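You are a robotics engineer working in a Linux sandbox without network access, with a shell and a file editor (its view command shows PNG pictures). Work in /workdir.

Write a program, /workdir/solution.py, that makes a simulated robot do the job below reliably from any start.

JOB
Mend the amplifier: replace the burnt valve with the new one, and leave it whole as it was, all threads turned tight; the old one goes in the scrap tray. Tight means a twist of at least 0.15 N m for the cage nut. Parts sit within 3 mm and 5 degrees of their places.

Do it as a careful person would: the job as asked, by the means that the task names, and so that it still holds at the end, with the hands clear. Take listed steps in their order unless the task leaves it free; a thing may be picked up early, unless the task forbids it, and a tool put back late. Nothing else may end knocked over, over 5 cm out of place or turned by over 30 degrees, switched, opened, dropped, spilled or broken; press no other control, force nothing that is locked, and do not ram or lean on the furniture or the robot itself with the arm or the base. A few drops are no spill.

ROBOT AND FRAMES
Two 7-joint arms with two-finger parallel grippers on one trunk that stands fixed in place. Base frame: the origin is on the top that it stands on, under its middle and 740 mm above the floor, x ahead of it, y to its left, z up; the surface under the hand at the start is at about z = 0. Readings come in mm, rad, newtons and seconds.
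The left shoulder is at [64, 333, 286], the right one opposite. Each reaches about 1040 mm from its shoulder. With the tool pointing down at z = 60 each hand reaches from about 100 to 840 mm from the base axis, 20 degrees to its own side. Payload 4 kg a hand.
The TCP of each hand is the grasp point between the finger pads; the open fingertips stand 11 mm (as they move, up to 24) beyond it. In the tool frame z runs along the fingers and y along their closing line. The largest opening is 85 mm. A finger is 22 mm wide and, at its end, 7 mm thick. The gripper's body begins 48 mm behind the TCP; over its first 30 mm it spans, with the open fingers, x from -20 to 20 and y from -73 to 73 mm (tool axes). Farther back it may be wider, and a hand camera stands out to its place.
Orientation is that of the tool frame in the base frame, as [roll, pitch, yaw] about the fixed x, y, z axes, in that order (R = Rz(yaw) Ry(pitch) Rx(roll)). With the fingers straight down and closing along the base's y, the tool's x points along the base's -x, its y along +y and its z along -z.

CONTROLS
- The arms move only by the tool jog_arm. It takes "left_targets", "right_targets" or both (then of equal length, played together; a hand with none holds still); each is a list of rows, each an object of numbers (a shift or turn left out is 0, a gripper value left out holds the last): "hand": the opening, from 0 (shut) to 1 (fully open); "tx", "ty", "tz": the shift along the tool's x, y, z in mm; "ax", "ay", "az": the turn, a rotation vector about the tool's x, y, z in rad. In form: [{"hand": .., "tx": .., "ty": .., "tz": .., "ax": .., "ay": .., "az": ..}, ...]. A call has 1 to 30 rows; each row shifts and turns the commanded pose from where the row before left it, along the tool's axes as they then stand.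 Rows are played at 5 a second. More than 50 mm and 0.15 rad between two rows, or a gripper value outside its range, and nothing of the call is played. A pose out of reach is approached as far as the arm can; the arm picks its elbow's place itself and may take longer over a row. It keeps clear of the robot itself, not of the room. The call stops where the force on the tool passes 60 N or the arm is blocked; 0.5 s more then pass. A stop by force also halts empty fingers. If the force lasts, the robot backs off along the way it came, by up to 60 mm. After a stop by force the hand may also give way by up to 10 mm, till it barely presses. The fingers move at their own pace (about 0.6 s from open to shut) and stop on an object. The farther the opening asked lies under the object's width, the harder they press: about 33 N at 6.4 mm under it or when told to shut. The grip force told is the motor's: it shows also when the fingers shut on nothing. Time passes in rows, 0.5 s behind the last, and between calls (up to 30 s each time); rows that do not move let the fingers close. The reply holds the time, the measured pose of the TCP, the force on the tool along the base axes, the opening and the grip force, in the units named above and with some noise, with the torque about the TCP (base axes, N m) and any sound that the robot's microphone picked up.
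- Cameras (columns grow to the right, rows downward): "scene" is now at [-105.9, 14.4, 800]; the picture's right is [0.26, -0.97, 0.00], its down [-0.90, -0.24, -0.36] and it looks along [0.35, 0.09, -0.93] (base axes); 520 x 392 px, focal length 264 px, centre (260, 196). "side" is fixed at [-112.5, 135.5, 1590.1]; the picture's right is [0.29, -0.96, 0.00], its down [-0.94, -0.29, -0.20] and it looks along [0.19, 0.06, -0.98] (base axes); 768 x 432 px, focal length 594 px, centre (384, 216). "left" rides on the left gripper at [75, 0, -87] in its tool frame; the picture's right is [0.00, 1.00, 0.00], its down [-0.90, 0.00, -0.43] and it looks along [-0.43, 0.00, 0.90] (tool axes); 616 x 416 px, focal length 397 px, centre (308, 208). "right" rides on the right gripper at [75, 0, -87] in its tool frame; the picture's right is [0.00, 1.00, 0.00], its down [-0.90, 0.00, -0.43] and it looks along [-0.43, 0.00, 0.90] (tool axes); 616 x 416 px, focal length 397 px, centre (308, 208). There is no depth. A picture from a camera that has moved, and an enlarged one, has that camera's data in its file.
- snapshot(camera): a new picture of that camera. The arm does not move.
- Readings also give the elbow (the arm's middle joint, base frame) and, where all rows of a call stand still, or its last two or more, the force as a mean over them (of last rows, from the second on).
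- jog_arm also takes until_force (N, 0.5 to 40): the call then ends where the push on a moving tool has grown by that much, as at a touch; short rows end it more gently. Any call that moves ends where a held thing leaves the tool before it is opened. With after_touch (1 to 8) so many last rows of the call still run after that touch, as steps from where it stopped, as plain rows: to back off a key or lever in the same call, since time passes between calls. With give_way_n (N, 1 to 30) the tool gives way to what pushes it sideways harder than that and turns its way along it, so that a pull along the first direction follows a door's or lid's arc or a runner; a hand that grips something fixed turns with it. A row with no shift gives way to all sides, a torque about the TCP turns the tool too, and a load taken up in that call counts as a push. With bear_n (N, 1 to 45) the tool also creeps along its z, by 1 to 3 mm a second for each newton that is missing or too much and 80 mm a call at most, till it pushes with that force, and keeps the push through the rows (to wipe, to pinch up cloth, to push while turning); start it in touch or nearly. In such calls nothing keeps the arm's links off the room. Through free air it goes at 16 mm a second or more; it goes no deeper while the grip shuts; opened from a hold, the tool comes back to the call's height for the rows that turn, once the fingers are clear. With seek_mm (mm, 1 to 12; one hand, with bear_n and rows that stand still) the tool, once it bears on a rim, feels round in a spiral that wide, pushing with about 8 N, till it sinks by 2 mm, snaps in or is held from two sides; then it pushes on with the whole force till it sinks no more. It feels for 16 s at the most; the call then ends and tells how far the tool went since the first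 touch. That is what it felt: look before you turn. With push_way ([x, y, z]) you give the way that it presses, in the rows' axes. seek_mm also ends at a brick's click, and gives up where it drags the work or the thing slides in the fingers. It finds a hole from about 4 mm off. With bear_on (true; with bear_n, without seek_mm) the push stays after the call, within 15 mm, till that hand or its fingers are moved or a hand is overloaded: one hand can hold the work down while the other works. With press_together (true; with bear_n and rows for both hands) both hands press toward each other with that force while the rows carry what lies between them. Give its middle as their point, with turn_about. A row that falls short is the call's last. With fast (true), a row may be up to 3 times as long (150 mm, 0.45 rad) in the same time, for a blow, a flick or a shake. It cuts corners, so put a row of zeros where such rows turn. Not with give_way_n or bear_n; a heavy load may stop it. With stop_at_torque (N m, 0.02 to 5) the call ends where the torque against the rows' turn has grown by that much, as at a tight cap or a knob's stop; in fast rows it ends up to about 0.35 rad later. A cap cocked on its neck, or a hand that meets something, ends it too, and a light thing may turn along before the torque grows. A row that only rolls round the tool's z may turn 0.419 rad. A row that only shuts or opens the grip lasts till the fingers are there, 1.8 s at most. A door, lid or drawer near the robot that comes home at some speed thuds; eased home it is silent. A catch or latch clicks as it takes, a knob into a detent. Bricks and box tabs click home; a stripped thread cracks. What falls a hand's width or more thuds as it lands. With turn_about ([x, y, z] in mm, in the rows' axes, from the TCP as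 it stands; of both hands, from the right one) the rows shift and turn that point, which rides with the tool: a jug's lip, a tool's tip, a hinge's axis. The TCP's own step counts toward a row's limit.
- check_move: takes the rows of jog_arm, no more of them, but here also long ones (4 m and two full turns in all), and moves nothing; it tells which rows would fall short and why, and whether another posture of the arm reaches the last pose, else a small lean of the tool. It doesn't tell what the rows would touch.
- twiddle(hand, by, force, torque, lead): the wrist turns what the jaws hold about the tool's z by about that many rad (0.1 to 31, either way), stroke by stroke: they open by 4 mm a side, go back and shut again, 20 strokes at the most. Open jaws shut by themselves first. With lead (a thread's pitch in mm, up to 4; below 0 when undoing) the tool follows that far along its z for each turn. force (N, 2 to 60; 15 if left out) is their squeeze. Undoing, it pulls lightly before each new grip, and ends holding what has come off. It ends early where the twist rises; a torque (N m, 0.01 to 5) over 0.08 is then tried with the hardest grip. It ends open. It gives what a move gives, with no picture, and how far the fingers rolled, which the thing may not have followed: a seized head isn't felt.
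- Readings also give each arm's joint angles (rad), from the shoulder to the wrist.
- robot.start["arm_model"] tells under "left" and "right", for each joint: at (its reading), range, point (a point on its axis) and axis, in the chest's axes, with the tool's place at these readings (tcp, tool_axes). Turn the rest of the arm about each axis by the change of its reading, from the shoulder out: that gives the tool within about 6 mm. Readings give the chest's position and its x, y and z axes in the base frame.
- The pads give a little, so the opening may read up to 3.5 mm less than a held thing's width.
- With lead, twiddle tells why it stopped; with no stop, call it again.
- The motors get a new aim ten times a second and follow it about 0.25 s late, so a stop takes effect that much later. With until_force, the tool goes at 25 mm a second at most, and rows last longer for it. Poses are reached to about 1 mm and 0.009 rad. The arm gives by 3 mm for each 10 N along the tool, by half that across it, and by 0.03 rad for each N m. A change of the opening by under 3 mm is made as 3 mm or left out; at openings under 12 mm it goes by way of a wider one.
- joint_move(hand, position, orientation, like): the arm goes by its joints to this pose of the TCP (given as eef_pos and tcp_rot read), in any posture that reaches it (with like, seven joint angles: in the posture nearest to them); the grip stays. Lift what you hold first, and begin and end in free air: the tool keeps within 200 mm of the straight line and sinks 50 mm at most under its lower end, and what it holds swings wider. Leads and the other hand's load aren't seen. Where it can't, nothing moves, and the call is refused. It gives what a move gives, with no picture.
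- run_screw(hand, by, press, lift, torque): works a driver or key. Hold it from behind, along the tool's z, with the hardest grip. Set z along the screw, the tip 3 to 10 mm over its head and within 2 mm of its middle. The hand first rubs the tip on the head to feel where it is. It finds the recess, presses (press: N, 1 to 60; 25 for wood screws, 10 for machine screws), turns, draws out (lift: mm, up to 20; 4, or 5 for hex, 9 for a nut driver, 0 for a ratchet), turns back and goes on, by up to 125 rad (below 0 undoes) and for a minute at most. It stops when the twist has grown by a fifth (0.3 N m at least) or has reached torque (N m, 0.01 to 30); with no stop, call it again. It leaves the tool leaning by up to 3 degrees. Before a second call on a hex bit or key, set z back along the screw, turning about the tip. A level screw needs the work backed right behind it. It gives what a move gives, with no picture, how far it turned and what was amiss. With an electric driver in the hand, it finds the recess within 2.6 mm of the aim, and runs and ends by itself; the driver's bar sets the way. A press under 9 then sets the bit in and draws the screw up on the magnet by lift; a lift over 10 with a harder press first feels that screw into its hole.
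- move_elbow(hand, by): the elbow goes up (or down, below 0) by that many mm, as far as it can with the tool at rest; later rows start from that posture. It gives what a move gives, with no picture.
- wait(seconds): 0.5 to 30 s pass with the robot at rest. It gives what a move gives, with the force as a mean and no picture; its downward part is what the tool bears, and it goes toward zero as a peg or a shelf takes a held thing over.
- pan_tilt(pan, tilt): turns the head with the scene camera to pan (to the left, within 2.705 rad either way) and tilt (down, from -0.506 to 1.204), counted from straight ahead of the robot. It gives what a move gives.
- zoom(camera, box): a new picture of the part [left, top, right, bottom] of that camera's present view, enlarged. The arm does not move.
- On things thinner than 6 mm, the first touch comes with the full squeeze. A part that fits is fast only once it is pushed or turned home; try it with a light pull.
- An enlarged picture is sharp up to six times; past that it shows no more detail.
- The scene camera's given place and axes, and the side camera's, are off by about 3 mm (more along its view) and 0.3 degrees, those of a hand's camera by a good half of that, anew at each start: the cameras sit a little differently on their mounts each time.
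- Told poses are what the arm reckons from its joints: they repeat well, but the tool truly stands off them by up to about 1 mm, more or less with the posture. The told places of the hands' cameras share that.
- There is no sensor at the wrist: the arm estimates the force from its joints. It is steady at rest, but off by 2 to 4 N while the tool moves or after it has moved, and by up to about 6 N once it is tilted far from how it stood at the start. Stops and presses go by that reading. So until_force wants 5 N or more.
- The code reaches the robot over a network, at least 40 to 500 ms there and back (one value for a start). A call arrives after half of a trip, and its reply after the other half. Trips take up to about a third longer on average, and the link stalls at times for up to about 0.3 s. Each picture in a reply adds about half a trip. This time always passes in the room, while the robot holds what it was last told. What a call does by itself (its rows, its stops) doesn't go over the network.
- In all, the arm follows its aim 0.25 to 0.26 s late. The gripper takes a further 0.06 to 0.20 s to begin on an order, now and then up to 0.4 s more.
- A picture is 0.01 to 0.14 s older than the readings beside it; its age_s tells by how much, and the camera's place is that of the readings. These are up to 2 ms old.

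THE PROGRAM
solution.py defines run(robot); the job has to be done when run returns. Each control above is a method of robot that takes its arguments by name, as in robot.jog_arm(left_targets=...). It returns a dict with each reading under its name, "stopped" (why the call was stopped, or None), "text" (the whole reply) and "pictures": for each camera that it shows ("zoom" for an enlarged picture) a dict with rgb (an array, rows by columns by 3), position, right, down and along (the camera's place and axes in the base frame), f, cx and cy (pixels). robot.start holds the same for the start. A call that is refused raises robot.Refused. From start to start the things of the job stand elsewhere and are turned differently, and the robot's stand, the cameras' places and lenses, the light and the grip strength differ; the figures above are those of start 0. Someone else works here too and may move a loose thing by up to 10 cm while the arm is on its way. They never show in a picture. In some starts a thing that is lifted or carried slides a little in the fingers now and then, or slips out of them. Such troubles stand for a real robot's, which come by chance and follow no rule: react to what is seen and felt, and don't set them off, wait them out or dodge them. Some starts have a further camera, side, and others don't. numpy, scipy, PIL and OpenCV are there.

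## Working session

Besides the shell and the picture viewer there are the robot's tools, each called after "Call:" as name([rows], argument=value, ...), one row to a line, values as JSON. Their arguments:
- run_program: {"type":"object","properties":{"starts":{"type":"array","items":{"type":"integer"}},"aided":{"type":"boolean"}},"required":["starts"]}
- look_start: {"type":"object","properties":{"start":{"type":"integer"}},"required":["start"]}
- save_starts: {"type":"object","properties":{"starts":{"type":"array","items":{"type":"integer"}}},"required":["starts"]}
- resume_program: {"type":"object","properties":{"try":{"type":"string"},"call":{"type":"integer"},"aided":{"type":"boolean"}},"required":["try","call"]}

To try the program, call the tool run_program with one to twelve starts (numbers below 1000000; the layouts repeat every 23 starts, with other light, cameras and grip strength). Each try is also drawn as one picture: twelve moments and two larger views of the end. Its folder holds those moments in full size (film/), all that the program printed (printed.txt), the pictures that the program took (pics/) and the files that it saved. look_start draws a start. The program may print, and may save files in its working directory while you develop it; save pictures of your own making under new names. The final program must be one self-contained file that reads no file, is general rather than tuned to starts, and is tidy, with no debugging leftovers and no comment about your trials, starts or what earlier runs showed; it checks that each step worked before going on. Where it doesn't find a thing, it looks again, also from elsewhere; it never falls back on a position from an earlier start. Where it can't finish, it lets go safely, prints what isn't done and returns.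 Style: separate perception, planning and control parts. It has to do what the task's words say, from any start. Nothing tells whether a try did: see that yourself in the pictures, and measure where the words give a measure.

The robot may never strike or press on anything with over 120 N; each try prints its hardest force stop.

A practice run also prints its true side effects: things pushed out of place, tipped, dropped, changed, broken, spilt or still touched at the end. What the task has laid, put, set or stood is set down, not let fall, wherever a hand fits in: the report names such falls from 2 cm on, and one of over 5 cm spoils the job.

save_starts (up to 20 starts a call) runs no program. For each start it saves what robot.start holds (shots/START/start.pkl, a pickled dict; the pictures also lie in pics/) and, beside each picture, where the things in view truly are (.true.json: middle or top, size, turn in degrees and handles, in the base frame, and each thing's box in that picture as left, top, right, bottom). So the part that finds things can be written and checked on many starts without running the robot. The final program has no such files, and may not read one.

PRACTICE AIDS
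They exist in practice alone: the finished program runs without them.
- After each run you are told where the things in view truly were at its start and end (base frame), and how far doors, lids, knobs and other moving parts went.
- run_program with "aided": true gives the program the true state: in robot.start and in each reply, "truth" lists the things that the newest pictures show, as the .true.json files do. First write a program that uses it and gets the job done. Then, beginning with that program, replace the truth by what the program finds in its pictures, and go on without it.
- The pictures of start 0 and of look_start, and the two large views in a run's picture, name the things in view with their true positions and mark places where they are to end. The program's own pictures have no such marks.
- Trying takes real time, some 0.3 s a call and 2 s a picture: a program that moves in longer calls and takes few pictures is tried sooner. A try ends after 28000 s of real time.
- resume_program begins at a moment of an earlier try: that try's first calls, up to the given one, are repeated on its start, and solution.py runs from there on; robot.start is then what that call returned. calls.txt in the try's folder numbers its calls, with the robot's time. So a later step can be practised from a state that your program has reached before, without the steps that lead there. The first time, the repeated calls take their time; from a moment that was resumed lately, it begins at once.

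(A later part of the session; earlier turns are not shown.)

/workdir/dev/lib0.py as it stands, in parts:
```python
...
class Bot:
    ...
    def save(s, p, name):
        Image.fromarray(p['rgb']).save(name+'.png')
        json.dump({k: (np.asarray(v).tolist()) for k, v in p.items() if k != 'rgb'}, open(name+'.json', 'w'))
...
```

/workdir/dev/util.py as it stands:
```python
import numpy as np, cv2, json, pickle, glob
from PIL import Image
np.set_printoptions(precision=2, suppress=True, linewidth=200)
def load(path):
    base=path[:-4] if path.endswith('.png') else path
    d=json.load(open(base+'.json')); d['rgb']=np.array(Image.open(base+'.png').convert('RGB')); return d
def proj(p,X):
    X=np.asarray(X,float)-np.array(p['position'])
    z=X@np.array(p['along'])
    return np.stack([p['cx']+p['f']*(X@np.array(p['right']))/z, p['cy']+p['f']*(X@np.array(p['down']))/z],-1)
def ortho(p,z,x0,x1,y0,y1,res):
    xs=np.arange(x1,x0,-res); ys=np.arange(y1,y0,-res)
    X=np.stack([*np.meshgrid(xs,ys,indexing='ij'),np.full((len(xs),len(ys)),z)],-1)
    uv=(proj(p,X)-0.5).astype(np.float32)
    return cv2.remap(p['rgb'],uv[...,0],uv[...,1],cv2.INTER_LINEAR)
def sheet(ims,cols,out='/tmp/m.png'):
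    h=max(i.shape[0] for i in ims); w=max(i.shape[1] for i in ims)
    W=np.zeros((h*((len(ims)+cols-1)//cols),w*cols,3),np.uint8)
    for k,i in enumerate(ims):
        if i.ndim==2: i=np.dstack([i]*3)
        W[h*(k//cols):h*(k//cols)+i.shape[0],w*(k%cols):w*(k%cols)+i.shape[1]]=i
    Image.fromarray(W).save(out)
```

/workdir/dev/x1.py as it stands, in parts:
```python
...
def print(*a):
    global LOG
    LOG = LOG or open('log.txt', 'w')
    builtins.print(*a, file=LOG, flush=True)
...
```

View /tmp/m.png

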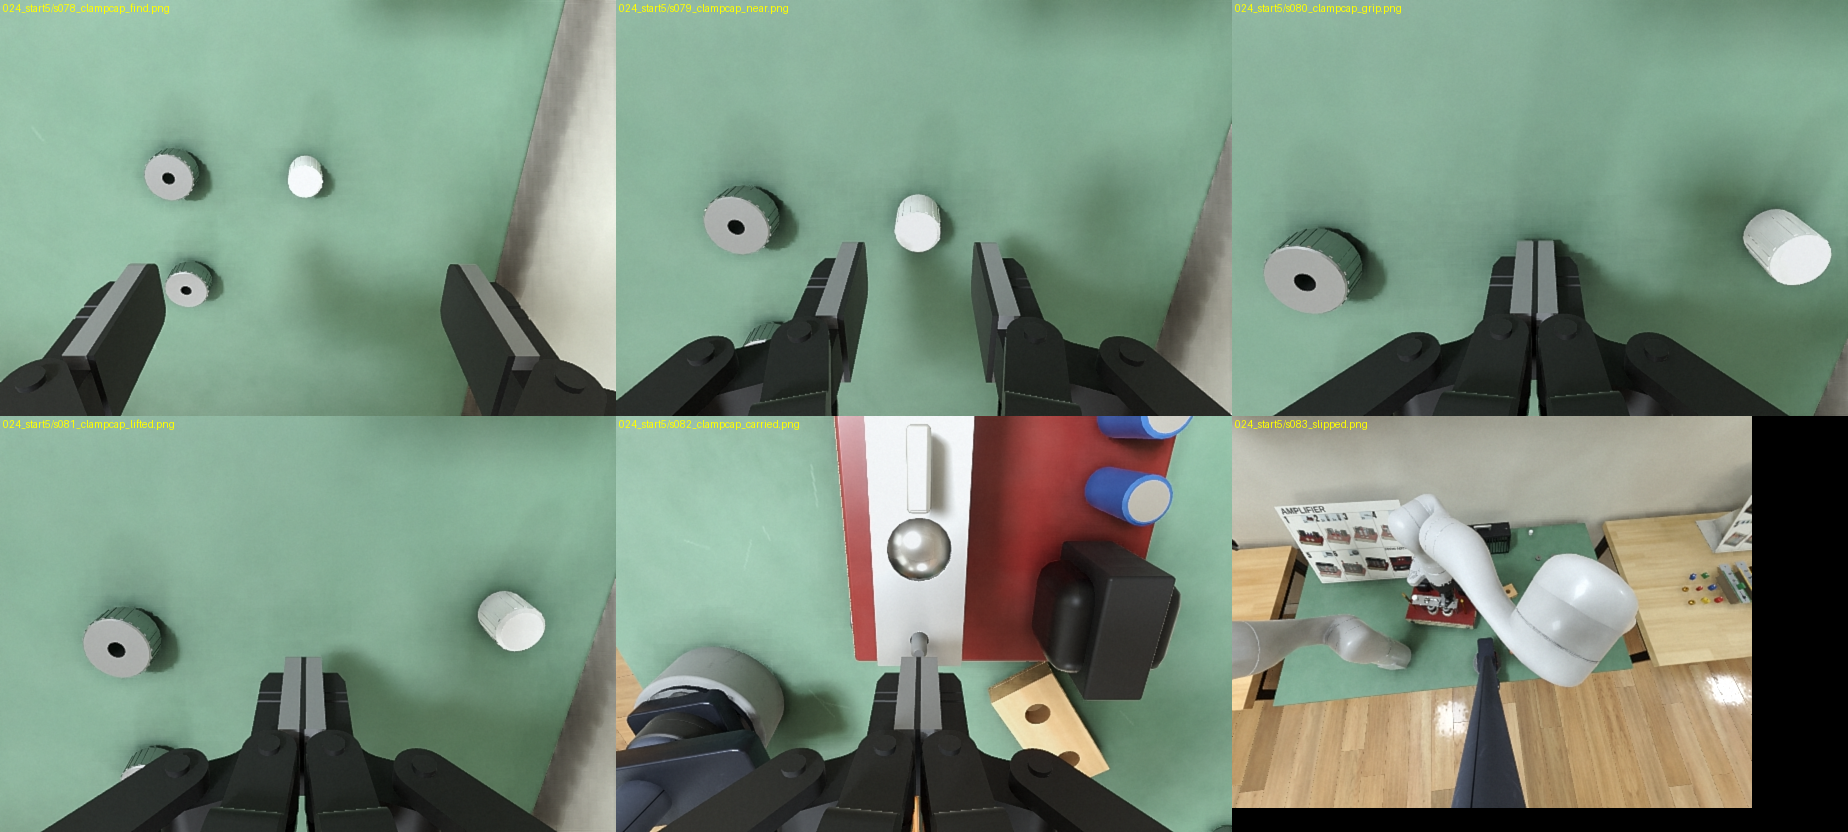

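```bash
cd /workdir; python3 - <<'E'
import sys; sys.path.insert(0,'dev')
from util import *
from scipy.spatial.transform import Rotation as Rot
for d in sorted(glob.glob('runs/024_start*')+glob.glob('runs/022_start[16]')):
    M=[]
    for f in sorted(glob.glob(d+'/s*.json')):
        j=json.load(open(f))
        if j['cx']!=308 and j['cx']==260: continue
        R=np.array(j['R']); M.append(np.r_[R.T@(np.array(j['position'])-j['tcp']),R.T@j['along'],R.T@j['right'],j['f'],j['cx'],j['cy']])
    M=np.array(M); print(d,len(M),np.median(M,0).round(3).tolist(),M.std(0)[:6].round(3).tolist())
E
ls runs/024_start14/s*.png | sed 's/.*\///; s/.png//' | tr '\n' ' '
```

```text
runs/022_start1 46 [74.778, -0.253, -87.988, -0.43, -0.001, 0.903, -0.001, 1.0, 0.001, 396.6, 308.0, 208.0] [0.239, 0.25, 0.281, 0.001, 0.001, 0.0]
runs/022_start6 46 [74.444, 0.01, -88.325, -0.43, -0.001, 0.903, -0.001, 1.0, 0.001, 396.6, 308.0, 208.0] [0.369, 0.356, 0.28, 0.001, 0.001, 0.0]
runs/024_start11 108 [75.678, -0.016, -88.45, -0.429, 0.0, 0.903, 0.001, 1.0, 0.0, 396.6, 308.0, 208.0] [0.323, 0.235, 0.236, 0.001, 0.001, 0.0]
runs/024_start14 108 [75.133, 0.469, -88.195, -0.431, 0.001, 0.903, -0.001, 1.0, -0.002, 396.6, 308.0, 208.0] [0.275, 0.319, 0.213, 0.001, 0.001, 0.0]
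runs/024_start16 48 [74.977, 0.54, -88.3, -0.431, 0.001, 0.902, -0.0, 1.0, -0.001, 396.6, 308.0, 208.0] [0.401, 0.374, 0.28, 0.001, 0.001, 0.001]
runs/024_start21 108 [75.166, 0.335, -88.05, -0.432, 0.0, 0.902, 0.001, 1.0, 0.0, 396.6, 308.0, 208.0] [0.294, 0.31, 0.27, 0.001, 0.001, 0.001]
runs/024_start3 108 [74.724, -0.296, -88.113, -0.431, 0.0, 0.903, -0.001, 1.0, -0.001, 396.6, 308.0, 208.0] [0.335, 0.271, 0.328, 0.001, 0.001, 0.001]
runs/024_start4 48 [74.608, 0.259, -88.299, -0.43, 0.001, 0.903, 0.001, 1.0, 0.0, 396.6, 308.0, 208.0] [0.34, 0.29, 0.276, 0.001, 0.001, 0.0]
runs/024_start5 80 [75.173, 0.574, -88.488, -0.431, -0.001, 0.902, 0.001, 1.0, 0.002, 396.6, 308.0, 208.0] [0.289, 0.369, 0.267, 0.001, 0.001, 0.001]
runs/024_start7 54 [75.523, -0.149, -88.139, -0.43, 0.0, 0.903, -0.001, 1.0, -0.001, 396.6, 308.0, 208.0] [0.362, 0.317, 0.293, 0.001, 0.001, 0.001]
s001_survey s002_amp s003_nut_a s004_nut_b s005_nut_c s006_nut_d s007_cagenut_lifted s008_cagenut_carried s009_cagenut_parked s010_nut_a s011_nut_b s012_nut_c s013_nut_d s014_cagenut_lifted s015_cagenut_carried s016_cagenut_parked s017_amp_nonuts s018_cage_over s019_cage_grip s020_valvecage_lifted s021_valvecage_carried s022_valvecage_parked s023_amp_nocage s024_clampcap_over s025_clampcap_near s026_clampcap_open s027_clampcap_grip s028_clampcap_lifted s029_clampcap_carried s030_clampcap_parked s031_clampcap_over s032_clampcap_near s033_clampcap_open s034_clampcap_grip s035_clampcap_lifted s036_clampcap_carried s037_clampcap_parked s038_amp_nocaps s039_clamp_grip s040_valveclamp_lifted s041_valveclamp_carried s042_valveclamp_parked s043_amp_noclamp s044_burntvalve_over s045_burntvalve_near s046_burntvalve_open s047_burntvalve_grip s048_burnt_carried s049_tray_scene s050_tray_tilted s051_tray_near s052_tray_done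 s053_amp_socket s054_socket s055_newvalve_find s056_newvalve_near s057_newvalve_grip s058_newvalve_lifted s059_newvalve_carried s060_newvalve_seated s061_newvalve_pressed s062_valve_in s063_valveclamp_find s064_valveclamp_near s065_valveclamp_grip s066_valveclamp_lifted s067_valveclamp_carried s068_valveclamp_seated s069_clamp_in s070_clampcap_find s071_clampcap_near s072_clampcap_grip s073_clampcap_lifted s074_clampcap_carried s075_clampcap_seated s076_clampcap_pressed s077_cap_in s078_clampcap_find s079_clampcap_near s080_clampcap_grip s081_clampcap_lifted s082_clampcap_carried s083_clampcap_seated s084_clampcap_pressed s085_cap_in s086_amp_caps s087_valvecage_find s088_valvecage_near s089_valvecage_grip s090_valvecage_lifted s091_valvecage_carried s092_valvecage_seated s093_amp_cage s094_cagenut_find s095_cagenut_near s096_cagenut_grip s097_cagenut_lifted s098_cagenut_carried s099_cagenut_seated s100_nut_turned s101_nut_tight s102_cagenut_find s103_cagenut_near s104_cagenut_grip s105_cagenut_lifted s106_cagenut_carried s107_cagenut_seated s108_nut_turned s109_nut_tight s110_amp_end s111_end 
```

```bash
cd /workdir; python3 - <<'E'
import sys; sys.path.insert(0,'dev')
from util import *
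ims=[]
for s in (3,5,7,11,14,21):
    for tag in ('_amp','_nut_c','amp_nocage','amp_noclamp'):
        f=sorted(glob.glob(f'runs/024_start{s}/s*{tag}.png'))[0]
        ims.append(cv2.resize(load(f)['rgb'],None,fx=0.7,fy=0.7,interpolation=cv2.INTER_AREA))
sheet(ims,4)
E
```

```text
(no output)
```

View /tmp/m.png

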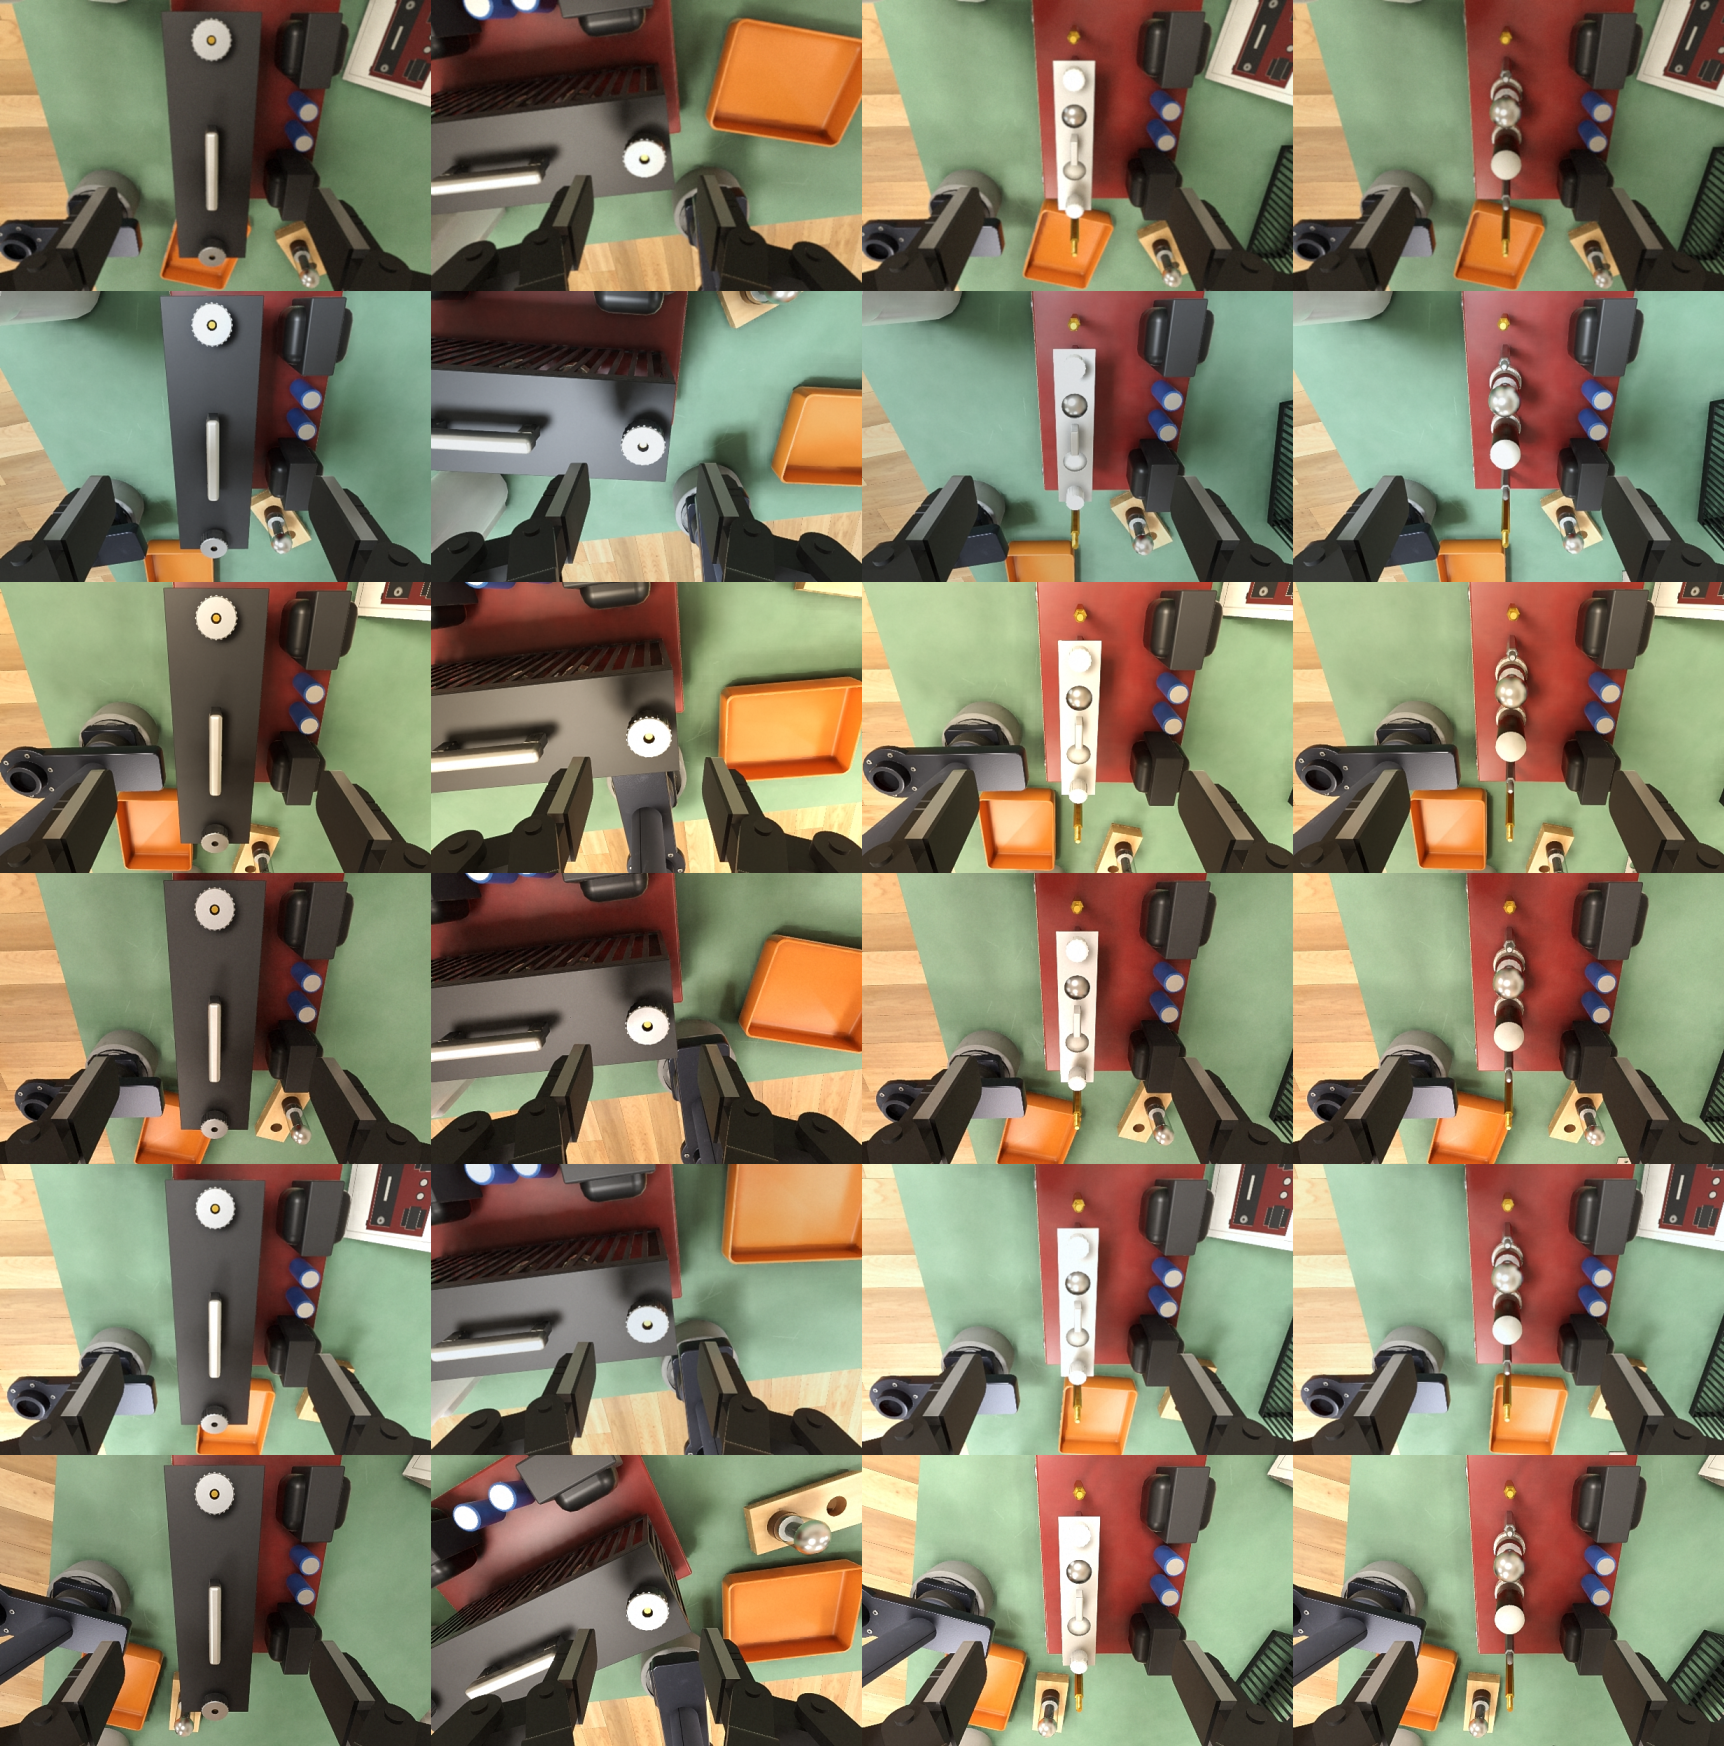

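```bash
cd /workdir; python3 - <<'E'
import sys; sys.path.insert(0,'dev')
from util import *
ims=[]
for s in (3,11,14,21):
    for tag,k in (('cagenut_carried',-1),('cagenut_carried',0),('clampcap_carried',-1),('clampcap_lifted',-1),('newvalve_lifted',0),('newvalve_carried',0),('newvalve_seated',0),('burnt_carried',0)):
        f=sorted(glob.glob(f'runs/024_start{s}/s*{tag}.png'))[k]
        ims.append(load(f)['rgb'][116:,198:418])
sheet(ims,8)
im=Image.open('/tmp/m.png'); im.resize((int(im.width*1.15),int(im.height*1.15)),Image.LANCZOS).save('/tmp/m.png')
E
```

```text
(no output)
```

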